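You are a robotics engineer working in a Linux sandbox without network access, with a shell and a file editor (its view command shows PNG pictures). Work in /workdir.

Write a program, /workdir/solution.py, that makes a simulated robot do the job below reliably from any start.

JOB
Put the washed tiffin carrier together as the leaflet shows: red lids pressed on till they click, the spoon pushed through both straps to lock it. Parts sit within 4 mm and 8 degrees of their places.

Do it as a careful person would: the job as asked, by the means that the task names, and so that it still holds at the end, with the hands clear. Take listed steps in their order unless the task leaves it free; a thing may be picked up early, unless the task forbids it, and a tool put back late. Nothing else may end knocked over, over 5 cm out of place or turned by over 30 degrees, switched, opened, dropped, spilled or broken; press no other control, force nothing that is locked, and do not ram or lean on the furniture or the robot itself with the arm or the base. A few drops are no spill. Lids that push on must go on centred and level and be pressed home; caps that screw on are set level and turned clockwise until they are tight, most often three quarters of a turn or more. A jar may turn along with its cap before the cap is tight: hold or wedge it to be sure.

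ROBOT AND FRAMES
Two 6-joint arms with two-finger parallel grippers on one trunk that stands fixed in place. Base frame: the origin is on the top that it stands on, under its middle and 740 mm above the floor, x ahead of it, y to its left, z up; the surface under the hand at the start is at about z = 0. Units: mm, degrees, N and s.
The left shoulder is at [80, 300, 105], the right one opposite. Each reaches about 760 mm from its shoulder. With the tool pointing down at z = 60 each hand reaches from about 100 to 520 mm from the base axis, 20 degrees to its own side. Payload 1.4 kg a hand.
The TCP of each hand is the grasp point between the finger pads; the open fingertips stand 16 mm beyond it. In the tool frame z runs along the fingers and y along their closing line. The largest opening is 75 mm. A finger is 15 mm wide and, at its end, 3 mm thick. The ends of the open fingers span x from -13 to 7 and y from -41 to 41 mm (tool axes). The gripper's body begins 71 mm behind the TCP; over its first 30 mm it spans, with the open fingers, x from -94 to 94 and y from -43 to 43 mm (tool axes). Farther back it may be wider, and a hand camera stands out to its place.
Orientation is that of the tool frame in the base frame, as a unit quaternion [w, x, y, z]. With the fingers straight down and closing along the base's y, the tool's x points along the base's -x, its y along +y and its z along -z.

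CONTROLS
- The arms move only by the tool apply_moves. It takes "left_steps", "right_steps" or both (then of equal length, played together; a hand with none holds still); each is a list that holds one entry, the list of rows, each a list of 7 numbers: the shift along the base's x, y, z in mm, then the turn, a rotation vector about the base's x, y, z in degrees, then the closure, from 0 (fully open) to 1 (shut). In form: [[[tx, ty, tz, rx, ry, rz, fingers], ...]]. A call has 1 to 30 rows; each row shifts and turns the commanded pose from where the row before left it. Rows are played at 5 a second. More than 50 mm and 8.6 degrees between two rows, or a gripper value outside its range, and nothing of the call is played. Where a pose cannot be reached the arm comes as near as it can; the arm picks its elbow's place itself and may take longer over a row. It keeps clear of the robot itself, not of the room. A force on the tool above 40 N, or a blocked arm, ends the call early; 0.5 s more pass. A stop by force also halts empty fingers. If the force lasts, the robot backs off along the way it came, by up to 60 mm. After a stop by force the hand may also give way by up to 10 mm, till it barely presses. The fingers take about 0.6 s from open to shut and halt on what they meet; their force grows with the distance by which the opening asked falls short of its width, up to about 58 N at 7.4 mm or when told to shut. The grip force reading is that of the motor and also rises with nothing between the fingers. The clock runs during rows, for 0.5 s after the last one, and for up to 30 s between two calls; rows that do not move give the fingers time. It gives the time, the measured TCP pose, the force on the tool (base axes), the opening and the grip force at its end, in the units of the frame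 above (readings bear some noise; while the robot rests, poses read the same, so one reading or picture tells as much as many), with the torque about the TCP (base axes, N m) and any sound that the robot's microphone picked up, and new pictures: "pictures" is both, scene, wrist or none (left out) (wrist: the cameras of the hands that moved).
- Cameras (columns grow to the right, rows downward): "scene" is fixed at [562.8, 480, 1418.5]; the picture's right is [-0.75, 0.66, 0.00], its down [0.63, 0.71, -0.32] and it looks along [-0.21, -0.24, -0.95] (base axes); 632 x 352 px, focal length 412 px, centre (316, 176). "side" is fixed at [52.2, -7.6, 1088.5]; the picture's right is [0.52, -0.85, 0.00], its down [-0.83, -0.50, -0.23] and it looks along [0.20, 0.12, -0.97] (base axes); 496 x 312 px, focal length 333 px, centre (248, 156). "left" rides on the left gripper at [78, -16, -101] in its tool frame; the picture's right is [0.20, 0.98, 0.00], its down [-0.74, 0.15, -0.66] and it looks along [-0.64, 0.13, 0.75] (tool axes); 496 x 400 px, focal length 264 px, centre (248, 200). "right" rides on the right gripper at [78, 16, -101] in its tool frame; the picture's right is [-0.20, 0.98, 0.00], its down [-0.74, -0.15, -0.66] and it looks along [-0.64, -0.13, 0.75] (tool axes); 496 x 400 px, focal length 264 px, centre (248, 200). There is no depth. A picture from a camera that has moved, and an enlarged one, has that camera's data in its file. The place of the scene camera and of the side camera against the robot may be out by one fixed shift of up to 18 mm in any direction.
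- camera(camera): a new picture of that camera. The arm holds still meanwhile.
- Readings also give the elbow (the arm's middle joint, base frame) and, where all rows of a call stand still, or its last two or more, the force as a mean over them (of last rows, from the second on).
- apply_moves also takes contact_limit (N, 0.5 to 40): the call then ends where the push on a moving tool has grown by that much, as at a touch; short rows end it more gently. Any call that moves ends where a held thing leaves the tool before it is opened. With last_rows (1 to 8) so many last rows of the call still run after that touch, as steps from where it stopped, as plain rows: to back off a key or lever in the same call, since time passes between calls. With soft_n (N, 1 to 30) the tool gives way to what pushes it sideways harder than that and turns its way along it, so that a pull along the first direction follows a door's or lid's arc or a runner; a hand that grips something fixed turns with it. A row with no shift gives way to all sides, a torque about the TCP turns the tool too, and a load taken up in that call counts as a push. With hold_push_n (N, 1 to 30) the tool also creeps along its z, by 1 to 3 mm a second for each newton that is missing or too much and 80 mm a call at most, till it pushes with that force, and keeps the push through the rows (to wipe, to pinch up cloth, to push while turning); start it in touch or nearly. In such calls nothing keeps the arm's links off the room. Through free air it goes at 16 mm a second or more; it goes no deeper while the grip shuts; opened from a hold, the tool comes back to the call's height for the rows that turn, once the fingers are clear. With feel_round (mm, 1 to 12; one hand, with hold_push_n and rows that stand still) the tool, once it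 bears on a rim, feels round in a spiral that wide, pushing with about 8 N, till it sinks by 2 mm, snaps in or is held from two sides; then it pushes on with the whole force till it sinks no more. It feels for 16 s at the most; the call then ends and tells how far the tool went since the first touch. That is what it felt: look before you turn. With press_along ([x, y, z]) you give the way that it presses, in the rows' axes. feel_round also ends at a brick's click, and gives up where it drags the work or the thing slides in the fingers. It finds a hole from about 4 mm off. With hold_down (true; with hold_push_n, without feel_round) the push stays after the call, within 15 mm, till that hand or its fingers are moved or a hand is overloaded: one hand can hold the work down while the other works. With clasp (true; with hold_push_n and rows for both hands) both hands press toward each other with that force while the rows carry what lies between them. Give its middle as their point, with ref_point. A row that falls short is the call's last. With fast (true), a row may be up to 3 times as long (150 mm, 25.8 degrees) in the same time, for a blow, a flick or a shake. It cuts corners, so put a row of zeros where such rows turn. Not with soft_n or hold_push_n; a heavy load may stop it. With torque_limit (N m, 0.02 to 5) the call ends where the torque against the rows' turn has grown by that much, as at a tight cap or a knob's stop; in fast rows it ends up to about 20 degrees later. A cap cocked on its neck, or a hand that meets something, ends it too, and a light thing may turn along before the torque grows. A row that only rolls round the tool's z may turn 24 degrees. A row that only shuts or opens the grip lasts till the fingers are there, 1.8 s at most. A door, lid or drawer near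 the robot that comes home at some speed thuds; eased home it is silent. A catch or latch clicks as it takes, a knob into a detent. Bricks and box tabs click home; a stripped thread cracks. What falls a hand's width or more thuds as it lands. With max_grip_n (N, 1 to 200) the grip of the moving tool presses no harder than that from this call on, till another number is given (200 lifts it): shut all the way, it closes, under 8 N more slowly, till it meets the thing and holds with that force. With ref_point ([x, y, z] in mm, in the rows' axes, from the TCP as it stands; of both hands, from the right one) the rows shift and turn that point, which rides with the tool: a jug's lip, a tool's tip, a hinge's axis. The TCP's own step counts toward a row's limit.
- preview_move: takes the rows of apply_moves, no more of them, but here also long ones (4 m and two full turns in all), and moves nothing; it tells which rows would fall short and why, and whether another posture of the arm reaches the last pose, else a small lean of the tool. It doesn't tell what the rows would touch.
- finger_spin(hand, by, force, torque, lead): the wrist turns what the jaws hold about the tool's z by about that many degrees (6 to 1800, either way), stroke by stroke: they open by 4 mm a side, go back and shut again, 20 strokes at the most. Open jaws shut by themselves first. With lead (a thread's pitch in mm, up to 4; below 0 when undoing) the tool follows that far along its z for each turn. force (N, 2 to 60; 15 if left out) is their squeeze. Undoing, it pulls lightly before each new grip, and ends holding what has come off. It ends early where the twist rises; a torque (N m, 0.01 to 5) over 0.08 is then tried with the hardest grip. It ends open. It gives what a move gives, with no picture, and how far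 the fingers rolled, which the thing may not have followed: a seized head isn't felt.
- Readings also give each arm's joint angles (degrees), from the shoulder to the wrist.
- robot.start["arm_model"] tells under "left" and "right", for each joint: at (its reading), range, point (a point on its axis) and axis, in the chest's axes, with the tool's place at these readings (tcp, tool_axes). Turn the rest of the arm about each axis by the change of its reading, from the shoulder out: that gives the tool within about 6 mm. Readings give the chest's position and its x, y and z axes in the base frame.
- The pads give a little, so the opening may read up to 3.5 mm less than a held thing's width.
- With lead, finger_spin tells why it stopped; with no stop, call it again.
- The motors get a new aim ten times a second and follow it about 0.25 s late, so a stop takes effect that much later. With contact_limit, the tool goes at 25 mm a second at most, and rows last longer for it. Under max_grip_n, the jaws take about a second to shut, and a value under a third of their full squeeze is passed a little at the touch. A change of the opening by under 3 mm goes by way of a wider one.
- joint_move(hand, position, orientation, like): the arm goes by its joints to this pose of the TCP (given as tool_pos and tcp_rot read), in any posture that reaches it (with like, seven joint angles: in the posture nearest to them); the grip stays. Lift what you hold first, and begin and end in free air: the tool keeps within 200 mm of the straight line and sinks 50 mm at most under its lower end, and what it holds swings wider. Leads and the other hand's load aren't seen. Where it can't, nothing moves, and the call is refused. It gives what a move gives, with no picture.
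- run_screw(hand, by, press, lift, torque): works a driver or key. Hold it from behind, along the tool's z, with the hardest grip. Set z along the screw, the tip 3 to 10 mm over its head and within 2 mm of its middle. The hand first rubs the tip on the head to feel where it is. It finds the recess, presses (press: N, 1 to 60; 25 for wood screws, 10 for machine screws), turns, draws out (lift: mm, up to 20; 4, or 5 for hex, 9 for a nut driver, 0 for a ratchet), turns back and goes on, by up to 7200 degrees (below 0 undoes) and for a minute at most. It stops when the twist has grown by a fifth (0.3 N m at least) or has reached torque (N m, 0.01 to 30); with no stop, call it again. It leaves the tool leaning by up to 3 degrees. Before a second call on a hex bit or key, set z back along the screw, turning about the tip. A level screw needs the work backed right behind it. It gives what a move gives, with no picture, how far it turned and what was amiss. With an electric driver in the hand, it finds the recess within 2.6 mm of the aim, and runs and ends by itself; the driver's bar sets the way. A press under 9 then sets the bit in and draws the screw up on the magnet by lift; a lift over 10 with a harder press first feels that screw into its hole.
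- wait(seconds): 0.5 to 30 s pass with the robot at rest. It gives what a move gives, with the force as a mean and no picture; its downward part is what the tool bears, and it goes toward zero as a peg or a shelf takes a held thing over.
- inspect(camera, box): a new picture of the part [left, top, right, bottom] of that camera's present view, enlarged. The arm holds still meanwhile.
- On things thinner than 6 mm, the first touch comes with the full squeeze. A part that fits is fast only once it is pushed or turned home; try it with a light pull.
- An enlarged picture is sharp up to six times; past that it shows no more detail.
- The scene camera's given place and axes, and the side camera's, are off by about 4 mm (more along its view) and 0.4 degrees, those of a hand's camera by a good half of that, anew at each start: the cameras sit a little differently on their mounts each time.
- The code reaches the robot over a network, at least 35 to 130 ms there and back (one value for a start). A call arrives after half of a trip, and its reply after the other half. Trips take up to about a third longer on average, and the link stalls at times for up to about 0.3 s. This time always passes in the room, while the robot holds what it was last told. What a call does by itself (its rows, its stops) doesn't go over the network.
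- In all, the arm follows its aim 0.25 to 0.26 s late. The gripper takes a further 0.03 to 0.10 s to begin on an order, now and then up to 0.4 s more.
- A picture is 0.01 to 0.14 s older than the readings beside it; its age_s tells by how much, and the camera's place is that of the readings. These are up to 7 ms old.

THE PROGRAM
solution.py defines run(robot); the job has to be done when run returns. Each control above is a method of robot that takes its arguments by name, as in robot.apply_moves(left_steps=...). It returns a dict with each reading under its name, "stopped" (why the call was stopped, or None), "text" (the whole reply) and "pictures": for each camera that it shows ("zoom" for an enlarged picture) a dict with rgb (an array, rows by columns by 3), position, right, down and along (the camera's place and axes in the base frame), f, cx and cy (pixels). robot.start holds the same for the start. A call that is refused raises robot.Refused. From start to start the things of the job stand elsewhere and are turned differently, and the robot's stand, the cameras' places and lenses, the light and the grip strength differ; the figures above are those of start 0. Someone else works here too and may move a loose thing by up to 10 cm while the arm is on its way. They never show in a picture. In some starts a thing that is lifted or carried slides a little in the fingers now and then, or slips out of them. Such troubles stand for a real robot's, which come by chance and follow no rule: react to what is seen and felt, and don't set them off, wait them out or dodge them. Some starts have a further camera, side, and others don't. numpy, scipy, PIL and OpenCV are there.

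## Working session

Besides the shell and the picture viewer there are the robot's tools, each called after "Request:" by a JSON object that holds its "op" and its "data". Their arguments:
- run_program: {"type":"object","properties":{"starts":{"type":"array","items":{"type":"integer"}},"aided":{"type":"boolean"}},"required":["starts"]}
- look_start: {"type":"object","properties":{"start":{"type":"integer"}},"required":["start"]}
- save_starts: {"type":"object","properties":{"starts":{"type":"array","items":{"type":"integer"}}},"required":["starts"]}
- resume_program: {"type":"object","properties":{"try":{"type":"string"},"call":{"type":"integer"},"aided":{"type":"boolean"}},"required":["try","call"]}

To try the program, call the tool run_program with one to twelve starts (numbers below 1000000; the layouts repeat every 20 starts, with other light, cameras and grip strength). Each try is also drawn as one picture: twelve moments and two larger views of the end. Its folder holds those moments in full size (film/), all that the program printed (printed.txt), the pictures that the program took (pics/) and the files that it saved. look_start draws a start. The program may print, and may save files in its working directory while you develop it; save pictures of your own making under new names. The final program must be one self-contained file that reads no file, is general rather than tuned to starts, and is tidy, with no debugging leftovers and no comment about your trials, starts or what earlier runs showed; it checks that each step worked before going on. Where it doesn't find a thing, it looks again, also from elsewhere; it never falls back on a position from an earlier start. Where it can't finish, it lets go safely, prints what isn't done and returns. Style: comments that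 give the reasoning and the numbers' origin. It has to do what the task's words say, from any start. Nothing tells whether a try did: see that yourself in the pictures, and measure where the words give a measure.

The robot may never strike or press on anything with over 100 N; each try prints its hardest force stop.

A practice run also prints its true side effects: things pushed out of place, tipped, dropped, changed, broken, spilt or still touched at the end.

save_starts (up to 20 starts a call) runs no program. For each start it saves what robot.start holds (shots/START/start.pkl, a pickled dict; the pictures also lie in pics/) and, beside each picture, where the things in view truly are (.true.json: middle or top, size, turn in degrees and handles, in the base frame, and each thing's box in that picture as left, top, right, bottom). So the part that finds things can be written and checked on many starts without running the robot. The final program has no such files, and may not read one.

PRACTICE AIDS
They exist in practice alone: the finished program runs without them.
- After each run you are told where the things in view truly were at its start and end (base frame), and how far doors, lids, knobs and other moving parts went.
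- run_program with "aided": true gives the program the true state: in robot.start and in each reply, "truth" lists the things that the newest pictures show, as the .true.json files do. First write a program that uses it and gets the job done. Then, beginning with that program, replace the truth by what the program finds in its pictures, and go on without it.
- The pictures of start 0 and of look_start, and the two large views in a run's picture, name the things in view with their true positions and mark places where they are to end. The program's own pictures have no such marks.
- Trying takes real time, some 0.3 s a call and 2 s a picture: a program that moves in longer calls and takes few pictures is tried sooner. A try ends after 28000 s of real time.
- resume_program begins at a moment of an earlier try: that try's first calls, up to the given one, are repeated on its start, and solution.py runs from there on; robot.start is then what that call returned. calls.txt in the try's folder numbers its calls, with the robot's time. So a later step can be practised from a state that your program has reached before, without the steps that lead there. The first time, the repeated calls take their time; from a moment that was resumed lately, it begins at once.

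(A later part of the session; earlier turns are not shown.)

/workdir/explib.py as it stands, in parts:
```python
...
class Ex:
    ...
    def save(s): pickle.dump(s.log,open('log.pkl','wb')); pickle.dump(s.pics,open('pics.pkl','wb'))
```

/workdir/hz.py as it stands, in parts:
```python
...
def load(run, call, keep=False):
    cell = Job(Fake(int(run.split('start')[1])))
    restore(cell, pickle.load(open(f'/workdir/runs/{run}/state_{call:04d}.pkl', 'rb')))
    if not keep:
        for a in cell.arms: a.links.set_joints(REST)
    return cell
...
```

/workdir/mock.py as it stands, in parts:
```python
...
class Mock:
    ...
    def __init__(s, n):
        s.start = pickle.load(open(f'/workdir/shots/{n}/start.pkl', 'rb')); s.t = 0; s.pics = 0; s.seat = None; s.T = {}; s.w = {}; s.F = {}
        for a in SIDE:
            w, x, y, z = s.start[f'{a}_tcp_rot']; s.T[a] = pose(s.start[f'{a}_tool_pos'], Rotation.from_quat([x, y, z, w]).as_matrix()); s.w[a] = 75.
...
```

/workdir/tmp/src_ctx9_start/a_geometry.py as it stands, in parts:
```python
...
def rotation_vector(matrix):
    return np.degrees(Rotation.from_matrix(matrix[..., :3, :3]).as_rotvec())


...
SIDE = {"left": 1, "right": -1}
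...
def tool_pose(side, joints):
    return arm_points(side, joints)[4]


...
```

Request:
{"op": "run_program", "data": {"starts": [21,23,24,25,27], "aided": true}}

```text
start 21: the program ran to its end; ended at 294 s after 298 calls; force stops 0; side effects: none; picture: runs/024_start21/film.png
truly, at the start (base frame, mm): tiffin frame middle [350.0, 150.0, 92.0], turned -90.0 degrees; two-well tin middle [290.0, 330.0, 28.0], turned -50.0 degrees; pickle pot middle [246.0, 113.0, 15.0], turned 122.0 degrees; pickle pot middle [72.0, 89.0, 15.0], turned -161.0 degrees; two-well tin middle [290.0, 490.0, 28.0], turned -50.0 degrees; pickle pot middle [295.0, -141.0, 19.0], turned -90.0 degrees; pickle pot middle [212.0, -373.0, 15.0], turned 88.0 degrees; deep grooved tin middle [450.0, 330.0, 33.0], turned -50.0 degrees; long divider middle [495.0, -180.0, 18.0], turned -90.0 degrees; short divider middle [445.0, -180.0, 18.0], turned -90.0 degrees; flat inner lid middle [629.0, -222.0, 7.0], turned 123.0 degrees; black-knobbed lid middle [450.0, 490.0, 15.0], turned -90.0 degrees; carrying handle middle [340.0, -287.0, 32.0], turned 0.0 degrees; locking spoon middle [235.0, -90.0, 14.0], turned -90.0 degrees; pickle pot lid middle [368.0, 15.0, 9.0], turned -90.0 degrees; pickle pot lid middle [161.0, 118.0, 5.0], turned -108.0 degrees
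truly, at the end (base frame, mm): tiffin frame middle [350.0, 150.0, 92.0], turned -90.0 degrees; two-well tin middle [290.0, 330.0, 28.0], turned -50.0 degrees; pickle pot middle [246.0, 113.0, 15.0], turned 122.0 degrees; pickle pot middle [72.0, 89.0, 15.0], turned -161.0 degrees; two-well tin middle [290.0, 490.0, 28.0], turned -50.0 degrees; pickle pot middle [295.0, -141.0, 19.0], turned -90.0 degrees; pickle pot middle [212.0, -373.0, 15.0], turned 88.0 degrees; deep grooved tin middle [450.0, 330.0, 33.0], turned -50.0 degrees; long divider middle [495.0, -180.0, 18.0], turned -90.0 degrees; short divider middle [445.0, -180.0, 18.0], turned -90.0 degrees; flat inner lid middle [629.0, -222.0, 7.0], turned 123.0 degrees; black-knobbed lid middle [450.0, 490.0, 15.0], turned -90.0 degrees; carrying handle middle [340.0, -287.0, 32.0], turned 0.0 degrees; locking spoon middle [235.0, -90.0, 14.0], turned -90.0 degrees; pickle pot lid middle [368.0, 15.0, 9.0], turned -90.0 degrees; pickle pot lid middle [161.0, 118.0, 5.0], turned -108.0 degrees
ok

start 23: the program ran to its end; ended at 297 s after 298 calls; force stops 0; side effects: none; picture: runs/024_start23/film.png
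truly, at the start (base frame, mm): tiffin frame middle [229.0, 152.0, 92.0], turned 3.0 degrees; two-well tin middle [290.0, 330.0, 28.0], turned -50.0 degrees; pickle pot middle [579.0, -146.0, 15.0], turned -58.0 degrees; pickle pot middle [586.0, -272.0, 15.0], turned 15.0 degrees; two-well tin middle [290.0, 490.0, 28.0], turned -50.0 degrees; pickle pot middle [57.0, -89.0, 15.0], turned 162.0 degrees; pickle pot middle [494.0, -279.0, 19.0], turned 7.0 degrees; deep grooved tin middle [450.0, 330.0, 33.0], turned -50.0 degrees; long divider middle [495.0, -180.0, 18.0], turned -90.0 degrees; short divider middle [445.0, -180.0, 18.0], turned -90.0 degrees; flat inner lid middle [468.0, -25.0, 11.0], turned -90.0 degrees; black-knobbed lid middle [450.0, 490.0, 15.0], turned -90.0 degrees; carrying handle middle [336.0, -362.0, 28.0], turned 169.0 degrees; locking spoon middle [235.0, -90.0, 14.0], turned -90.0 degrees; pickle pot lid middle [475.0, 125.0, 5.0], turned 172.0 degrees; pickle pot lid middle [319.0, 24.0, 9.0], turned 104.0 degrees
truly, at the end (base frame, mm): tiffin frame middle [229.0, 152.0, 92.0], turned 3.0 degrees; two-well tin middle [290.0, 330.0, 28.0], turned -50.0 degrees; pickle pot middle [579.0, -146.0, 15.0], turned -58.0 degrees; pickle pot middle [586.0, -272.0, 15.0], turned 15.0 degrees; two-well tin middle [290.0, 490.0, 28.0], turned -50.0 degrees; pickle pot middle [57.0, -89.0, 15.0], turned 162.0 degrees; pickle pot middle [494.0, -279.0, 19.0], turned 7.0 degrees; deep grooved tin middle [450.0, 330.0, 33.0], turned -50.0 degrees; long divider middle [495.0, -180.0, 18.0], turned -90.0 degrees; short divider middle [445.0, -180.0, 18.0], turned -90.0 degrees; flat inner lid middle [468.0, -25.0, 11.0], turned -90.0 degrees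; black-knobbed lid middle [450.0, 490.0, 15.0], turned -90.0 degrees; carrying handle middle [336.0, -362.0, 28.0], turned 169.0 degrees; locking spoon middle [235.0, -90.0, 14.0], turned -90.0 degrees; pickle pot lid middle [475.0, 125.0, 5.0], turned 172.0 degrees; pickle pot lid middle [319.0, 24.0, 9.0], turned 104.0 degrees
ok

start 24: the program ran to its end; ended at 301 s after 298 calls; force stops 0; side effects: none; picture: runs/024_start24/film.png
truly, at the start (base frame, mm): tiffin frame middle [300.0, 0.0, 92.0], turned -90.0 degrees; two-well tin middle [240.0, 181.0, 28.0], turned -51.0 degrees; pickle pot middle [124.0, -17.0, 15.0], turned 125.0 degrees; pickle pot middle [258.0, -282.0, 19.0], turned -154.0 degrees; two-well tin middle [244.0, 341.0, 28.0], turned -51.0 degrees; pickle pot middle [544.0, -345.0, 15.0], turned 94.0 degrees; pickle pot middle [24.0, -173.0, 15.0], turned -139.0 degrees; deep grooved tin middle [400.0, 178.0, 33.0], turned -51.0 degrees; long divider middle [445.0, -330.0, 18.0], turned -90.0 degrees; short divider middle [395.0, -330.0, 18.0], turned -90.0 degrees; flat inner lid middle [418.0, -175.0, 11.0], turned -90.0 degrees; black-knobbed lid middle [404.0, 338.0, 15.0], turned -91.0 degrees; carrying handle middle [290.0, -437.0, 32.0], turned 0.0 degrees; locking spoon middle [185.0, -240.0, 14.0], turned -90.0 degrees; pickle pot lid middle [265.0, -121.0, 9.0], turned -69.0 degrees; pickle pot lid middle [318.0, -213.0, 9.0], turned -90.0 degrees
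truly, at the end (base frame, mm): tiffin frame middle [300.0, 0.0, 92.0], turned -90.0 degrees; two-well tin middle [240.0, 181.0, 28.0], turned -51.0 degrees; pickle pot middle [124.0, -17.0, 15.0], turned 125.0 degrees; pickle pot middle [258.0, -282.0, 19.0], turned -154.0 degrees; two-well tin middle [244.0, 341.0, 28.0], turned -51.0 degrees; pickle pot middle [544.0, -345.0, 15.0], turned 94.0 degrees; pickle pot middle [24.0, -173.0, 15.0], turned -139.0 degrees; deep grooved tin middle [400.0, 178.0, 33.0], turned -51.0 degrees; long divider middle [445.0, -330.0, 18.0], turned -90.0 degrees; short divider middle [395.0, -330.0, 18.0], turned -90.0 degrees; flat inner lid middle [418.0, -175.0, 11.0], turned -90.0 degrees; black-knobbed lid middle [404.0, 338.0, 15.0], turned -91.0 degrees; carrying handle middle [290.0, -437.0, 32.0], turned 0.0 degrees; locking spoon middle [185.0, -240.0, 14.0], turned -90.0 degrees; pickle pot lid middle [265.0, -121.0, 9.0], turned -69.0 degrees; pickle pot lid middle [318.0, -213.0, 9.0], turned -90.0 degrees
ok

start 25: the program ran to its end; ended at 304 s after 298 calls; force stops 0; side effects: none; picture: runs/024_start25/film.png
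truly, at the start (base frame, mm): tiffin frame middle [304.0, 150.0, 92.0], turned -5.0 degrees; two-well tin middle [290.0, 330.0, 28.0], turned -50.0 degrees; pickle pot middle [379.0, -168.0, 19.0], turned 105.0 degrees; pickle pot middle [236.0, -242.0, 19.0], turned -33.0 degrees; two-well tin middle [290.0, 490.0, 28.0], turned -50.0 degrees; pickle pot middle [258.0, -382.0, 15.0], turned 10.0 degrees; pickle pot middle [452.0, -45.0, 19.0], turned -56.0 degrees; deep grooved tin middle [467.0, 315.0, 33.0], turned 94.0 degrees; long divider middle [495.0, -180.0, 18.0], turned -90.0 degrees; short divider middle [445.0, -180.0, 18.0], turned -90.0 degrees; flat inner lid middle [591.0, -148.0, 7.0], turned -85.0 degrees; black-knobbed lid middle [450.0, 490.0, 15.0], turned -90.0 degrees; carrying handle middle [364.0, -271.0, 32.0], turned -176.0 degrees; locking spoon middle [235.0, -90.0, 14.0], turned -90.0 degrees; pickle pot lid middle [161.0, 53.0, 5.0], turned -97.0 degrees; pickle pot lid middle [442.0, 97.0, 5.0], turned 167.0 degrees
truly, at the end (base frame, mm): tiffin frame middle [304.0, 150.0, 92.0], turned -5.0 degrees; two-well tin middle [290.0, 330.0, 28.0], turned -50.0 degrees; pickle pot middle [379.0, -168.0, 19.0], turned 105.0 degrees; pickle pot middle [236.0, -242.0, 19.0], turned -33.0 degrees; two-well tin middle [290.0, 490.0, 28.0], turned -50.0 degrees; pickle pot middle [258.0, -382.0, 15.0], turned 10.0 degrees; pickle pot middle [452.0, -45.0, 19.0], turned -56.0 degrees; deep grooved tin middle [467.0, 315.0, 33.0], turned 94.0 degrees; long divider middle [495.0, -180.0, 18.0], turned -90.0 degrees; short divider middle [445.0, -180.0, 18.0], turned -90.0 degrees; flat inner lid middle [591.0, -148.0, 7.0], turned -85.0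 degrees; black-knobbed lid middle [450.0, 490.0, 15.0], turned -90.0 degrees; carrying handle middle [364.0, -271.0, 32.0], turned -176.0 degrees; locking spoon middle [235.0, -90.0, 14.0], turned -90.0 degrees; pickle pot lid middle [161.0, 53.0, 5.0], turned -97.0 degrees; pickle pot lid middle [442.0, 97.0, 5.0], turned 167.0 degrees
ok

start 27: the program ran to its end; ended at 293 s after 298 calls; force stops 0; side effects: none; picture: runs/024_start27/film.png
truly, at the start (base frame, mm): tiffin frame middle [282.0, 1.0, 92.0], turned -89.0 degrees; two-well tin middle [240.0, 180.0, 28.0], turned -50.0 degrees; pickle pot middle [130.0, -42.0, 15.0], turned 19.0 degrees; pickle pot middle [245.0, -213.0, 19.0], turned -90.0 degrees; two-well tin middle [240.0, 340.0, 28.0], turned -50.0 degrees; pickle pot middle [89.0, -147.0, 15.0], turned 17.0 degrees; pickle pot middle [569.0, -273.0, 15.0], turned -119.0 degrees; deep grooved tin middle [400.0, 180.0, 33.0], turned -50.0 degrees; long divider middle [445.0, -330.0, 18.0], turned -90.0 degrees; short divider middle [395.0, -330.0, 18.0], turned -90.0 degrees; flat inner lid middle [418.0, -175.0, 11.0], turned -90.0 degrees; black-knobbed lid middle [400.0, 340.0, 15.0], turned -90.0 degrees; carrying handle middle [352.0, -522.0, 28.0], turned -177.0 degrees; locking spoon middle [185.0, -240.0, 14.0], turned -90.0 degrees; pickle pot lid middle [261.0, -135.0, 9.0], turned -22.0 degrees; pickle pot lid middle [1.0, -139.0, 5.0], turned -10.0 degrees
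truly, at the end (base frame, mm): tiffin frame middle [282.0, 1.0, 92.0], turned -89.0 degrees; two-well tin middle [240.0, 180.0, 28.0], turned -50.0 degrees; pickle pot middle [130.0, -42.0, 15.0], turned 19.0 degrees; pickle pot middle [245.0, -213.0, 19.0], turned -90.0 degrees; two-well tin middle [240.0, 340.0, 28.0], turned -50.0 degrees; pickle pot middle [89.0, -147.0, 15.0], turned 17.0 degrees; pickle pot middle [569.0, -273.0, 15.0], turned -119.0 degrees; deep grooved tin middle [400.0, 180.0, 33.0], turned -50.0 degrees; long divider middle [445.0, -330.0, 18.0], turned -90.0 degrees; short divider middle [395.0, -330.0, 18.0], turned -90.0 degrees; flat inner lid middle [418.0, -175.0, 11.0], turned -90.0 degrees; black-knobbed lid middle [400.0, 340.0, 15.0], turned -90.0 degrees; carrying handle middle [352.0, -522.0, 28.0], turned -177.0 degrees; locking spoon middle [185.0, -240.0, 14.0], turned -90.0 degrees; pickle pot lid middle [261.0, -135.0, 9.0], turned -22.0 degrees; pickle pot lid middle [1.0, -139.0, 5.0], turned -10.0 degrees
ok
```

```bash
cd /workdir && cat > tmp/fr.py <<'EOF'
import pickle, numpy as np, glob
np.set_printoptions(suppress=True, linewidth=200, precision=2)
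for f in sorted(glob.glob('runs/024_*/fric.pkl')):
    d = pickle.load(open(f,'rb'))
    print(f)
    for s in (1,-1):
        D = [x for x in d if x[0]==s]
        B, A, J = (np.array([x[k] for x in D]) for k in (1,2,3))
        mv = J-B; r = A-J; out=[]
        for j in range(6):
            row=[]
            ok = np.abs(mv[:,j])>0.12; ok[::36]=False
            X = np.column_stack([np.sign(mv[:,j])]+[np.arange(144)//36==p for p in range(4)])[ok].astype(float)
            c = np.linalg.lstsq(X, r[ok,j], rcond=None)[0]
            out.append(f"j{j+1} st {c[0]:.2f} sag {c[1:]} res {np.std(r[ok,j]-X@c):.2f}")
        print('  ', s, ' | '.join(out[:3])); print('     ', ' | '.join(out[3:]))
EOF
python3 tmp/fr.py | sed -E 's/  +/ /g'
```

```text
runs/024_start21/fric.pkl
 1 j1 st 0.02 sag [0.06 0.09 0.14 0.19] res 0.11 | j2 st 0.01 sag [-0.17 -0.07 0.1 0.02] res 0.41 | j3 st -0.23 sag [ 0.01 0. -0.22 -0.15] res 0.69
 j4 st 0.27 sag [-0.1 -0.23 0.14 -0. ] res 0.57 | j5 st 0.41 sag [0.03 0.18 0.29 0.21] res 0.27 | j6 st 0.44 sag [-0.02 0.14 0.09 0.19] res 0.27
 -1 j1 st 0.04 sag [ 0.05 0.09 -0.18 -0.11] res 0.12 | j2 st 0.04 sag [-0.14 0.1 -0.1 0.09] res 0.37 | j3 st -0.23 sag [ 0.27 0. 0.41 -0.01] res 0.65
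 j4 st 0.29 sag [-0.19 -0.05 -0.29 -0.04] res 0.61 | j5 st 0.43 sag [ 0.18 0.03 0.09 -0.02] res 0.31 | j6 st 0.39 sag [-0.07 -0.01 -0.19 -0.16] res 0.28
runs/024_start23/fric.pkl
 1 j1 st 0.03 sag [0.05 0.21 0.16 0.24] res 0.11 | j2 st 0.08 sag [-0.14 -0.2 0.14 -0.22] res 0.30 | j3 st -0.22 sag [ 0.07 0.05 -0.18 0.18] res 0.47
 j4 st 0.31 sag [ 0.16 -0.07 0.24 -0.04] res 0.51 | j5 st 0.44 sag [-0.03 0.27 0.32 0.34] res 0.26 | j6 st 0.56 sag [-0.04 0.24 0.18 0.15] res 0.22
 -1 j1 st 0.03 sag [-0.04 -0.11 -0.04 -0.09] res 0.10 | j2 st 0.02 sag [-0.25 -0.37 -0.39 -0.76] res 0.30 | j3 st -0.20 sag [0.45 0.53 0.88 1.46] res 0.55
 j4 st 0.36 sag [-0.48 -0.56 -0.67 -1.06] res 0.51 | j5 st 0.41 sag [-0.04 -0.07 0.17 0.07] res 0.24 | j6 st 0.45 sag [ 0.04 -0.05 -0.13 -0.02] res 0.22
runs/024_start24/fric.pkl
 1 j1 st 0.02 sag [-0.01 0.08 0.05 0.13] res 0.11 | j2 st 0.03 sag [-0.16 -0.09 0.07 0.19] res 0.35 | j3 st -0.22 sag [ 0.17 -0.03 -0.19 -0.6 ] res 0.65
 j4 st 0.27 sag [ 0.06 -0.05 0.23 0.39] res 0.56 | j5 st 0.44 sag [0.12 0.26 0.22 0.29] res 0.29 | j6 st 0.46 sag [0.11 0.18 0.24 0.28] res 0.27
 -1 j1 st 0.05 sag [ 0.06 0.07 0.07 -0.07] res 0.12 | j2 st -0.02 sag [-0.15 -0.09 -0.07 -0.49] res 0.37 | j3 st -0.17 sag [0.05 0.16 0.38 1.13] res 0.65
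 j4 st 0.39 sag [-0.01 -0.19 -0.45 -0.68] res 0.55 | j5 st 0.41 sag [0.04 0.04 0.28 0.04] res 0.31 | j6 st 0.48 sag [0.13 0.28 0.07 0.05] res 0.28
runs/024_start25/fric.pkl
 1 j1 st 0.02 sag [0.03 0.15 0.09 0.19] res 0.09 | j2 st 0.01 sag [-0.04 -0.04 0.03 0.21] res 0.25 | j3 st -0.20 sag [-0.05 -0.01 -0.08 -0.44] res 0.53
 j4 st 0.24 sag [ 0.04 -0.12 0.11 0.24] res 0.51 | j5 st 0.46 sag [0.04 0.26 0.27 0.23] res 0.25 | j6 st 0.42 sag [0.06 0.16 0.16 0.2 ] res 0.25
 -1 j1 st 0.05 sag [-0.07 -0.05 -0.08 -0.1 ] res 0.10 | j2 st 0.04 sag [-0.15 -0.31 -0.33 -0.7 ] res 0.30 | j3 st -0.15 sag [0.23 0.47 0.64 1.59] res 0.49
 j4 st 0.35 sag [-0.27 -0.46 -0.47 -1.03] res 0.47 | j5 st 0.45 sag [-0. 0.02 0.12 -0.04] res 0.26 | j6 st 0.57 sag [-0.13 -0.12 -0.22 -0.15] res 0.26
runs/024_start27/fric.pkl
 1 j1 st 0.02 sag [0.07 0.13 0.03 0.16] res 0.09 | j2 st 0.04 sag [-0.15 -0.16 -0.05 -0.21] res 0.27 | j3 st -0.14 sag [0.07 0.22 0.08 0.35] res 0.47
 j4 st 0.25 sag [-0.09 -0.26 -0.07 -0.06] res 0.57 | j5 st 0.43 sag [0.06 0.22 0.23 0.29] res 0.27 | j6 st 0.50 sag [-0.03 0.12 0.12 0.13] res 0.30
 -1 j1 st 0.04 sag [-0.04 -0.05 -0.08 -0.09] res 0.10 | j2 st 0.03 sag [ 0.14 -0.24 -0.24 -0.13] res 0.31 | j3 st -0.22 sag [-0.24 0.37 0.4 0.37] res 0.56
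 j4 st 0.32 sag [ 0.1 -0.11 -0.28 -0.32] res 0.59 | j5 st 0.39 sag [ 0.05 0. 0.04 -0.01] res 0.32 | j6 st 0.49 sag [-0.03 -0.09 -0.15 -0.08] res 0.25
```

```bash
cd /workdir && cat > tmp/fr2.py <<'EOF'
from hz import *
os.chdir('/workdir')
d = pickle.load(open('runs/024_start23/fric.pkl','rb'))
D = [x for x in d if x[0]==-1][108:144]
for s,B,A,J,F in D:
    Ta,Tj = tool_pose(s,A), tool_pose(s,J)
    print('want', (A-B).round(2), 'left', (A-J).round(2), 'xyz', (Ta[:3,3]-Tj[:3,3]).round(1), F.round(0))
EOF
python3 tmp/fr2.py | sed -E 's/  +/ /g'
```

```text
want [ 0.39 -0.05 1.41 0.48 0.91 -0.44] left [ 0.05 -0.6 1.71 -0.26 0.47 -0.43] xyz [-2.3 -2.1 -4.4] [-7. -4. -5.]
want [ 0.31 -0.18 1.72 -0.26 0.31 -0.73] left [ 0.12 -0.13 0.77 -0.17 0.38 -0.38] xyz [-0.7 -0.6 -3.2] [-7. -3. -5.]
want [ 0.16 -0.23 0.7 -0.56 -0.38 -0.85] left [ 0.08 -0.74 1.16 -0.98 -0.14 -0.43] xyz [-0.1 0.9 1.7] [7. 3. 2.]
want [-0.42 -2.57 1.07 0.44 0.85 -0.29] left [-0.12 -1.5 2.2 -0.57 0.52 -0.28] xyz [-3.2 -4.2 1.3] [ 1. 1. -3.]
want [ 0.03 -1.66 2.61 -0.86 0.56 0.41] left [-0.03 -1.34 2.04 -1.39 0.32 0.26] xyz [-0.3 -1.2 2.8] [8. 3. 3.]
want [-0.23 -1.01 1.84 -1.27 0.17 0.22] left [-0.07 -0.43 0.47 -1.03 0.28 0.32] xyz [ 2.5 -0.4 3.4] [5. 0. 1.]
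want [-0.15 0.29 -0.02 -1.79 -0.1 2.05] left [-0.21 -0.57 1.6 -0.88 -0.13 0.48] xyz [ 0.4 -1.2 -2.5] [-8. -3. -4.]
want [ 0.13 -0.91 1.92 -0.24 -0.4 1. ] left [-0.02 -1.03 2.06 -1.06 -0.19 0.35] xyz [-1.2 0.2 -0.8] [4. 2. 3.]
want [ 0.35 -1.16 1.72 -1.24 1.21 0.47] left [-0.1 -0.35 0.03 -0.73 0.62 0.34] xyz [ 2.6 -1.7 4.7] [ 1. 0. -1.]
want [-1.91 -0.02 0.07 -2.72 -1.26 -4.92] left [-0.19 -0.74 2.03 -2.01 -0.44 -0.78] xyz [ 2.8 -0.1 -1.2] [-6. -1. -3.]
want [-0.1 -0.39 1.98 -2.2 0.11 -1.41] left [-0.13 0.07 -0.1 -0.94 0.04 -0.69] xyz [ 3.8 -0.6 2.1] [-4. -2. -4.]
want [-0.44 -0.28 -0.14 -0.74 -0. -0.42] left [-0.11 -0.54 1.07 -1.05 0.02 -0.3 ] xyz [ 1.3 -0.9 0.7] [3. 1. 2.]
want [ 1.75 0.05 1.31 -0.89 0.91 1.88] left [-0.05 -0.83 2.33 -0.8 0.5 0.51] xyz [-1.2 -2.1 -4.7] [-4. -1. -2.]
want [-0.11 -0.94 2.29 -1.34 -0.18 1.78] left [-0.04 -0.96 1.5 -1.63 -0.14 0.52] xyz [1.6 1. 3.4] [9. 4. 5.]
want [ 0.2 -1.14 1.49 -1.29 -0.31 0.83] left [ 0.06 -0.91 2.45 -0.86 -0.17 0.37] xyz [-2.3 0.6 -4.7] [-7. -3. -3.]
want [-1.27 -1.31 3.09 -0.88 -3.77 0.07] left [-0.15 -1.16 2.67 -1.3 -0.66 0.06] xyz [-1.5 0.1 -2.8] [-5. -1. -4.]
want [-0.08 -1.04 2.42 -1.13 -0.55 -0.82] left [-0.08 -1.09 2.6 -1.14 -0.19 -0.46] xyz [-1.6 -1.1 -3.5] [-8. -3. -3.]
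want [-0.63 -0.97 2.36 -0.63 0.88 -0.75] left [-0.19 -1.11 2. -1.2 0.49 -0.45] xyz [ 0.2 -3.7 0.5] [7. 2. 3.]
want [ 0.23 -1.07 3.09 -2.69 3.75 1.89] left [-0.09 -0.73 2.07 -1.97 0.62 0.52] xyz [ 3.4 -1.3 -1.3] [-5. -2. -4.]
want [ 0.08 -0.86 2.3 -1.54 0.02 1.57] left [-0.04 -0.99 1.98 -1.77 -0.14 0.49] xyz [1.4 0.9 1. ] [7. 3. 5.]
want [-0.11 -0.89 1.84 -1.58 0.44 0.08] left [-0.12 -0.56 0.71 -1.1 0.33 0.09] xyz [ 2.3 -1.4 3.3] [9. 4. 5.]
want [-0.98 -0.87 -0.98 -1.27 -1.29 -1.82] left [-0.17 -1.31 2.5 -1.36 -0.47 -0.41] xyz [-1.2 -0.9 -0.4] [-2. 1. -4.]
want [ 0.15 -1.56 2.59 -1.61 0.22 0.85] left [-0.06 -0.91 1.51 -1.66 0.25 0.6 ] xyz [ 2.1 -0.2 3.1] [8. 3. 5.]
want [ 0.02 -0.5 1.38 -2.46 -0.39 -0.19] left [ 0. -1.71 3.43 -2.27 -0.24 -0.21] xyz [-0.4 0.5 -0.2] [5. 2. 3.]
want [ 0.16 -1.7 5.44 0.54 0.42 -1.12] left [-0.13 -0.84 2.1 -0.78 0.32 -0.69] xyz [-1.3 -3.2 -3.5] [3. 1. 3.]
want [-0.31 -0.84 2.13 -0.65 0.51 -0.75] left [-0.07 -0.51 0.72 -0.87 0.44 -0.44] xyz [ 1.5 -1.8 2.1] [8. 2. 4.]
want [-0.55 -0.79 0.52 -0.03 0.22 -0.1 ] left [-0.12 -0.69 1.88 -0.49 0.14 -0.19] xyz [-1.8 -2.4 -4.1] [-6. -3. -5.]
want [ 2.47 0.04 0.82 -2.66 -1.62 0.41] left [-0.06 -0.38 0.28 -1.45 -0.41 0.27] xyz [3.5 2.2 5.1] [8. 3. 3.]
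want [ 0.22 -0.24 0.47 -1.09 0.59 -0.04] left [ 0.11 -0.2 0.94 -0.51 0.56 0.04] xyz [ 0.3 -0.5 -2.7] [1. 0. 2.]
want [ 0.15 -0.02 1.25 -1.72 0.3 -0.07] left [-0.01 -0.22 -0.02 -1.11 0.24 -0.12] xyz [3.5 0.4 4.7] [10. 4. 3.]
want [-2.33 -0.13 -0.03 -0.38 -1.24 -1.66] left [-0.09 -0.41 0.42 -0.09 -0.1 -0.56] xyz [-1. -1.3 1.2] [7. 3. 3.]
want [-0.33 -0.29 0.12 -1.12 -0.83 -0.86] left [-0.2 -0.22 0.84 -0.98 -0.39 -0.48] xyz [ 2. -0.4 -0.9] [0. 0. 1.]
want [ 0.22 0.4 0.72 -0.51 0.31 0.16] left [-0.17 -0.95 2.35 -0.89 0.21 0.18] xyz [-1.2 -2.6 -3.6] [-7. -3. -4.]
want [ 0.39 -3.41 2.21 -2.09 2.49 2.35] left [ 0. -0.71 1.04 -1.41 0.71 0.76] xyz [ 2.5 -0.8 3.7] [-1. -0. -1.]
want [-0.47 -0.72 1.11 -0.78 1.4 1.16] left [-0.13 -0.28 0.13 -0.41 0.36 0.42] xyz [ 1.3 -1.7 2.9] [5. 2. 2.]
want [-0.3 -0.37 0.43 -0.71 0.34 1.2 ] left [-0.05 -0.24 1.04 -0.68 0.39 0.71] xyz [ 1.1 -0.8 -2.4] [-2. -1. -1.]
```

```bash
cd /workdir && cat > tmp/fr2.py <<'EOF'
from hz import *
os.chdir('/workdir')
d = pickle.load(open('runs/024_start21/fric.pkl','rb'))
D = [x for x in d if x[0]==1][36:72]
for (s,B0,A0,J0,F0),(s,B,A,J,F) in zip(D,D[1:]):
    Ta,Tj,T0 = tool_pose(s,A), tool_pose(s,J), tool_pose(s,A0)
    print('dA', (A-A0).round(1)[1:4], 'dJ', (J-B).round(1)[1:4], 'left', (A-J).round(1)[1:4], 'dX', (Ta[:3,3]-T0[:3,3]).round(1), 'left', (Ta[:3,3]-Tj[:3,3]).round(1), F.round(0))
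EOF
python3 tmp/fr2.py | sed -E 's/  +/ /g'
```

```text
dA [-0. -0.2 -0.3] dJ [-0.1 -0. -0.1] left [ 0. -0.3 -0.2] dX [-0.1 -1.9 1.6] left [ 0.5 -1.4 2. ] [ 2. -2. 3.]
dA [-0.2 0.1 0.2] dJ [ 0.1 -0.2 0.2] left [-0.2 -0. -0.2] dX [0.2 2.5 0.2] left [-0.6 -0.8 1.7] [ 2. -2. 2.]
dA [ 0.6 -0.8 0.9] dJ [ 0. -0.4 0.1] left [ 0.3 -0.4 0.6] dX [-3.4 -3. -0.9] left [-0.9 0.3 -1.1] [-3. 3. -7.]
dA [-0. 0.1 -0.8] dJ [0.1 0.1 0.1] left [ 0.2 -0.4 -0.3] dX [3.9 0.1 1.5] left [ 2.8 -0.3 1.7] [ 2. -1. 3.]
dA [ 0.2 -0.1 0.2] dJ [ 0.3 -0.6 -0.2] left [0. 0.1 0. ] dX [ 1.3 1.5 -0.7] left [ 0.8 1.3 -0.8] [-3. 3. -5.]
dA [-0.9 1.7 -0.8] dJ [-0.5 1.3 0. ] left [-0.4 0.5 -0.8] dX [-5.2 -2.7 -2.4] left [ 0.1 -2.1 1. ] [ 4. -2. 4.]
dA [-0.1 -0.2 0.3] dJ [-0.1 0.1 -0.1] left [-0.3 0.2 -0.4] dX [-2.7 -1.4 1. ] left [-1. -1.7 2. ] [ 2. -1. 0.]
dA [-0.3 0. -0. ] dJ [-0.4 -0. 0.1] left [-0.3 0.2 -0.5] dX [0.4 1.8 2. ] left [ 0.6 -0.6 1.6] [ 3. -3. 4.]
dA [ 1.3 -2.3 4. ] dJ [ 0.8 -2.2 2.8] left [0.1 0.1 0.7] dX [-1.5 10.7 -1.9] left [-0.7 2.7 -2.3] [-2. 1. -3.]
dA [-0. -0.4 0.3] dJ [-0. -0.4 0.7] left [0.1 0. 0.3] dX [-0.4 0.5 1.9] left [-0. 1.3 -1.4] [-2. 1. -5.]
dA [ 0.1 -0.2 0.2] dJ [ 0.1 -0.2 0.2] left [ 0.1 -0. 0.4] dX [0.5 0.8 0.1] left [-0. 1.4 -1.3] [-1. 1. -1.]
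dA [-0.6 1.9 -3.1] dJ [-0. 1.4 -1.5] left [-0.4 0.5 -1.2] dX [ 8.4 -1.6 -1.9] left [ 3. -0.8 1.5] [ 3. -2. 4.]
dA [ 0.1 -0.2 0.3] dJ [-0.3 0.4 -0.5] left [-0. -0.1 -0.4] dX [1. 2.4 0.1] left [ 2. -0.3 1.6] [ 2. -2. 4.]
dA [-0. -0.1 -0.4] dJ [ 0.1 -0.1 -0.1] left [-0.1 -0.1 -0.7] dX [1.9 0. 1.5] left [ 2.5 -0.7 2.6] [ 2. -2. 2.]
dA [ 0.2 1.3 -0. ] dJ [ 0. 0.9 -0.2] left [-0. 0.2 -0.5] dX [-14.3 -14.1 -7.8] left [-0.8 -3.1 -0.4] [ 2. -1. 4.]
dA [-0.2 -0.1 -0.1] dJ [-0.1 0.4 0. ] left [-0.1 -0.3 -0.5] dX [-0.9 -0.6 1.8] left [ 0. -3.2 3. ] [-0. 0. -3.]
dA [ 0.3 -0. -0.3] dJ [ 0.1 -0.1 -0.2] left [ 0.2 -0.2 -0.6] dX [ 2.7 -0.5 -1.4] left [ 1.4 -3.3 1.1] [-3. 2. -3.]
dA [-1. -0.9 -1. ] dJ [-0.4 -1.4 -0.6] left [-0.5 0.4 -1. ] dX [ 6.8 4.2 12.5] left [ 2.6 -0.2 2.6] [ 1. -1. -2.]
dA [ 0. 0.1 -0.7] dJ [-0. -0.1 -0.6] left [-0.4 0.6 -1.1] dX [ 1.2 -2.2 0.6] left [ 2.1 -0.6 1.3] [ 4. -2. 4.]
dA [ 0.4 -0.6 0.1] dJ [ 0. -0.1 -0.3] left [-0.1 0.2 -0.6] dX [-0.6 -3. 0.5] left [ 1.5 -1.3 0.6] [-3. 3. -5.]
dA [0. 1.3 1.5] dJ [0.2 0.8 0.7] left [-0.2 0.7 0.2] dX [ 2.6 14.6 -10.5] left [-0.5 3.3 -2.8] [ 2. -2. 2.]
dA [ 0.2 -0. -0.8] dJ [0.1 0.4 0.1] left [-0.1 0.3 -0.8] dX [ 4.2 -1.1 0.2] left [3. 0. 0.3] [ 4. -2. 4.]
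dA [-0.1 0.2 -0.5] dJ [ 0.1 -0.1 -0.2] left [-0.3 0.5 -1.1] dX [ 0.9 -1.2 0.3] left [ 3. -0.3 0.6] [-0. 1. -1.]
dA [ 1.1 -1. 0.6] dJ [ 0.2 0.2 -0.5] left [ 0.6 -0.6 -0. ] dX [ -7.1 -12. -2.2] left [ 0.8 -3.3 0.1] [-2. 2. -5.]
dA [-0.3 0.1 0.4] dJ [ 0.1 -0.5 0. ] left [ 0.1 -0. 0.3] dX [-0.2 3.7 0.6] left [-0.1 1.2 -1.2] [-3. 2. -4.]
dA [ 0.3 -0.3 -0.6] dJ [ 0.6 -0.6 -0.1] left [-0.1 0.3 -0.2] dX [ 3.7 -1.7 0.9] left [ 0.3 0.5 -0.4] [-4. 3. -4.]
dA [-0.4 0.9 2.1] dJ [-0.3 0.8 1.6] left [-0.3 0.4 0.4] dX [-6.1 9.6 -6.2] left [-3. 0.8 -1.2] [ 3. -3. 4.]
dA [-0. -0. 0.6] dJ [-0.3 0.2 0.5] left [-0. 0.2 0.4] dX [-0.1 3.5 -0.5] left [-2. 0.8 -1.3] [ 1. -2. 1.]
dA [ 0.2 -0. -0.1] dJ [ 0. -0. 0.3] left [ 0.1 0.2 -0. ] dX [ 0.4 -1.2 -0.8] left [-0. -0.4 -1.5] [ 1. -0. 3.]
dA [-0.4 -0.7 -1.4] dJ [-0.1 -0.5 -0.7] left [-0.1 -0. -0.7] dX [ -2.3 -10.7 8.6] left [-0.4 -4. 2.3] [ 1. -1. -0.]
dA [ 0.5 -0.4 0.3] dJ [ 0.1 -0. -0.2] left [ 0.3 -0.4 -0.2] dX [ 2.1 0.8 -1.3] left [ 0.9 -2.5 0.8] [ 2. -2. 4.]
dA [-0.3 -0.6 0.4] dJ [-0.1 -0.7 -0. ] left [ 0.1 -0.2 0.2] dX [-3.4 -1.6 4. ] left [-2.3 -2.3 0.5] [ 3. -3. 4.]
dA [ 0.4 2.4 -2.4] dJ [ 0.1 2.3 -1.4] left [ 0.4 -0.2 -0.8] dX [ 15.7 7.2 -11.1] left [ 4.2 -2.2 -0.2] [0. 0. 2.]
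dA [ 0. -0.1 0.3] dJ [-0. 0.4 -0.3] left [ 0.5 -0.7 -0.2] dX [-0.3 1.3 -0.3] left [ 2.8 -1.6 1. ] [ 1. -2. 4.]
dA [-0.2 0.1 0.2] dJ [ 0.1 -0.2 0.1] left [ 0.3 -0.4 -0. ] dX [-0.6 1.5 0.2] left [ 1.9 -0.2 0.9] [ 0. -0. -0.]
```

```bash
cd /workdir && cat > tmp/fr3.py <<'EOF'
from hz import *
os.chdir('/workdir')
for f in sorted(glob.glob('runs/024_*/fric.pkl')):
    d = pickle.load(open(f,'rb'))
    for s in (1,-1):
        D = [x for x in d if x[0]==s]
        Ta, Tj = (tool_pose(s, np.array([x[k] for x in D])) for k in (2,3))
        e = np.hstack([Ta[:,:3,3]-Tj[:,:3,3], rotation_vector(Ta[:,:3,:3]@np.swapaxes(Tj[:,:3,:3],1,2))]).reshape(4,36,6)
        print(f[9:16], s, *[f"{m[:3].round(1)}{m[3:].round(2)}" for m in e.mean(axis=1)])
for n in (0,1,3):
    st = pickle.load(open(f'shots/{n}/start.pkl','rb')); print([st[f'{a}_{k}'] for a in SIDE for k in ('tool_pos','tcp_rot')])
EOF
python3 tmp/fr3.py | sed -E 's/  +/ /g'
```

```text
start21 1 [-0.3 -0.3 0.6][ 0.03 -0.11 -0.02] [ 0.7 -0.6 0.5][-0.05 -0.3 0.1 ] [-0.2 -0.3 0.2][ 0.12 -0.14 0.1 ] [-0.3 -1.2 0.4][-0.04 -0.07 0.12]
start21 -1 [ 0.2 -0.5 -0.1][-0.24 -0.09 -0.03] [-0. 0.4 -0. ][-0.01 -0.03 0.04] [ 1.1 -0.7 -0.9][-0.05 -0.07 -0.01] [ 0.8 -1.1 -0.5][-0.14 -0.03 -0.06]
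start23 1 [-0.6 -0.2 0.4][ 0.07 -0.05 -0.04] [-0.3 -0.4 0.6][-0.01 -0.26 0.09] [-0.2 -0.5 0.3][ 0.08 -0.12 0.13] [-0.8 -1.3 0.6][ 0.01 -0.09 0.11]
start23 -1 [ 0. -0.5 0.3][-0.02 -0.24 0. ] [ 0.3 -0.1 0.1][ 0.29 -0.19 -0.01] [ 0.6 -0.6 -0.2][ 0.2 -0.31 -0.11] [ 0.5 -0.9 0. ][ 0.02 -0.32 -0.15]
start24 1 [-0.9 0.6 0.2][0.12 0.02 0.12] [0.2 0.3 0.6][ 0.05 -0.24 0.2 ] [0. 0.1 0.3][ 0.02 -0.04 0.23] [-0.8 -0.6 0.9][-0.03 0.09 0.24]
start24 -1 [-0.4 -0.1 0.9][-0.05 -0.14 -0.12] [-0.2 0.5 -0.1][ 0.13 -0.02 -0.12] [ 0.2 0.9 -0.5][ 0.18 -0.16 -0.1 ] [ 0.5 -0.7 -0.6][ 0.04 -0.18 -0.18]
start25 1 [-0.2 -0.1 0.3][ 0.06 -0.03 -0.02] [ 0.2 -0.4 0.3][ 0.05 -0.24 0.08] [-0.1 0. 0. ][ 0.1 -0.07 0.17] [-0.4 -1.2 0.3][-0.04 0.03 0.15]
start25 -1 [ 0.2 -0.9 0.2][-0.14 -0.17 -0.06] [ 0. -0.6 -0.1][ 0.07 -0.18 -0.01] [ 0.5 -1. -0.5][ 0.04 -0.18 -0.07] [ 0.1 -1.1 -1.2][-0.12 -0.1 -0.04]
start27 1 [-0.3 -0.1 0.8][ 0.09 -0.17 -0.03] [0.3 0.2 0.1][ 0.08 -0.31 0.09] [0.4 0.4 0.1][ 0.06 -0.18 0.17] [-0.8 -0.6 0.3][ 0.04 -0.05 0.13]
start27 -1 [ 0.3 -0.8 0.6][-0.15 -0.07 -0.03] [-0. -0.5 -0.2][ 0.04 -0.07 -0.05] [ 0.3 -0.9 -0.2][ 0.01 -0.1 -0.01] [ 0.5 -0.9 -0.1][-0.04 -0.1 -0.1 ]
[[397.0, 296.7, 131.2], [-0.002, -0.004, 1.0, -0.004], [399.6, -296.9, 130.8], [0.004, 0.005, 1.0, 0.004]]
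[[399.4, 296.4, 130.5], [0.004, -0.003, 1.0, -0.005], [399.9, -296.8, 130.8], [0.004, 0.003, 1.0, 0.004]]
[[399.5, 296.5, 130.4], [0.003, -0.004, 1.0, -0.004], [400.0, -297.4, 130.7], [0.004, 0.004, 1.0, 0.002]]
```

```bash
cd /workdir && cat > tmp/fr4.py <<'EOF'
from hz import *
os.chdir('/workdir')
rows = {j: [] for j in range(6)}
for f in sorted(glob.glob('runs/024_*/fric.pkl')):
    d = pickle.load(open(f,'rb'))
    for s in (1,-1):
        D = [x for x in d if x[0]==s]
        for p in (1,2,0):
            E = D[36*p:36*p+36]; B, A, J, F = (np.array([x[k] for x in E]) for k in (1,2,3,4))
            L = A-J; L = L - L.mean(axis=0)
            Jac = np.array([(tool_pose(s, J[0]+0.01*np.eye(6)[j])[:3,3]-tool_pose(s,J[0])[:3,3])/0.01 for j in range(6)])
            tau = F@Jac.T/17.45
            for k in range(2,36):
                for j in range(6):
                    rows[j].append([k%3, L[k,j], A[k,j]-A[k-1,j], L[k-1,j], tau[k-1,j], J[k-1,j]-B[k-1,j], A[k-1,j]-A[k-2,j], L[k-2,j], *(A[k]-A[k-1])[[i for i in range(6) if i!=j]], *L[k-1,[i for i in range(6) if i!=j]]])
for j in range(6):
    R = np.array(rows[j]); R = R[R[:,0]>0]; y = R[:,1]
    for n in (2,3,6,16):
        X = R[:,2:2+n]; c = np.linalg.lstsq(X,y,rcond=None)[0]; print(j+1, 'sd', y.std().round(3), 'res', (y-X@c).std().round(3), c.round(2))
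EOF
python3 tmp/fr4.py | sed -E 's/  +/ /g'
```

```text
1 sd 0.112 res 0.094 [0.16 0.42]
1 sd 0.112 res 0.094 [0.16 0.42 0.02]
1 sd 0.112 res 0.094 [ 0.16 0.32 0.02 -0.09 0.09 0.14]
1 sd 0.112 res 0.092 [ 0.16 0.33 0.01 -0.1 0.1 0.14 -0.03 -0. -0. 0.03 0. 0.01 0. -0.01 -0.01 0.01]
2 sd 0.229 res 0.164 [0.44 0.48]
2 sd 0.229 res 0.164 [ 0.43 0.47 -0.01]
2 sd 0.229 res 0.163 [ 0.44 0.37 -0.02 -0.11 0.09 0.16]
2 sd 0.229 res 0.159 [ 0.43 0.33 -0.01 -0.09 0.09 0.15 0.04 0.01 0.06 0.01 0.02 0.05 -0.04 -0.01 0.01 0. ]
3 sd 0.396 res 0.354 [0.17 0.42]
3 sd 0.396 res 0.353 [0.17 0.41 0.02]
3 sd 0.396 res 0.35 [ 0.17 0.31 0.02 -0.1 0.05 0.16]
3 sd 0.396 res 0.343 [ 0.15 0.33 0.01 -0.1 0.06 0.17 -0.1 -0.07 -0.11 0.01 -0.02 -0.11 -0.02 0.05 -0.01 -0.01]
4 sd 0.505 res 0.212 [0.69 0.54]
4 sd 0.505 res 0.212 [ 0.68 0.54 -0.01]
4 sd 0.505 res 0.207 [ 0.69 0.45 -0.01 -0.16 0.12 0.17]
4 sd 0.505 res 0.205 [ 0.69 0.44 -0.01 -0.15 0.12 0.17 0.05 0.01 -0.05 -0.01 0.01 -0.01 0.05 -0.01 -0.03 0.03]
5 sd 0.444 res 0.157 [0.59 0.57]
5 sd 0.444 res 0.156 [0.59 0.57 0.03]
5 sd 0.444 res 0.156 [ 0.59 0.44 0.03 -0.16 0.15 0.13]
5 sd 0.444 res 0.155 [ 0.6 0.43 0.03 -0.16 0.14 0.13 -0.01 0.04 0.01 -0.02 0.01 0.02 -0.03 0.01 0.01 0. ]
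6 sd 0.42 res 0.152 [0.57 0.53]
6 sd 0.42 res 0.151 [0.57 0.53 0.2 ]
6 sd 0.42 res 0.146 [ 0.56 0.48 0.18 -0.21 0.13 0.15]
6 sd 0.42 res 0.143 [ 0.55 0.48 0.17 -0.2 0.13 0.15 -0.02 0.01 -0.02 -0. -0.02 0.08 -0.05 0.02 -0.01 0. ]
```

```bash
cd /workdir && python3 - <<'EOF'
from PIL import Image
ims=[Image.open(f'shots/{n}/pics/000_scene.png') for n in (3,7)]
w,h=ims[0].size
o=Image.new('RGB',(w*2,h*4))
for i,im in enumerate(ims): o.paste(im.resize((w*2,h*2)),(0,i*h*2))
o.save('tmp/a.png')
EOF
grep -n "def room_shape" -A22 src/b_shapes1.py; grep -n "def stand_solids" -A14 src/*.py
```

```text
192:def room_shape():
193-    far = 2000
194-    shape = Shape(Hull(np.vstack([LEAFLET, LEAFLET * (1, 1, 0) + (10, 0, 0)]), -0.15))
195-    shape.box((-far, far), (-far, far), (-100, 0)).box((WALL_AHEAD, far), (-far, far), (0, far))
196-    for side in BOTH:
197-        shape.box((-far, far), (side * WALL_ASIDE, side * far), (0, far))
198-    return shape
199-
200-
201-POLE_ZONE = Rod((0, 0, 60), (-110, 0, 540), 46)  # the robot keeps its arms this far from its own pole
202-
203-
204-def stand_solids():
205-    """The robot's camera pole, which leans back, and the arms' feet, in the base frame."""
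206-    solids = [Tube(52, 0, 40, roof=True), Rod((0, 0, 0), (0, 0, 100), 40), Rod((0, 0, 60), (-110, 0, 540), 28)]
207-    for side in BOTH:
208-        solids += [Hull(corners((24, 96), (side * 200, side * 400), (0, 20))),
209-                   Tube(45, 0, 60, roof=True, at=(60, side * 300))]
210-    return solids
src/b_shapes1.py:204:def stand_solids():
src/b_shapes1.py-205-    """The robot's camera pole, which leans back, and the arms' feet, in the base frame."""
src/b_shapes1.py-206-    solids = [Tube(52, 0, 40, roof=True), Rod((0, 0, 0), (0, 0, 100), 40), Rod((0, 0, 60), (-110, 0, 540), 28)]
src/b_shapes1.py-207-    for side in BOTH:
src/b_shapes1.py-208-        solids += [Hull(corners((24, 96), (side * 200, side * 400), (0, 20))),
src/b_shapes1.py-209-                   Tube(45, 0, 60, roof=True, at=(60, side * 300))]
src/b_shapes1.py-210-    return solids
```

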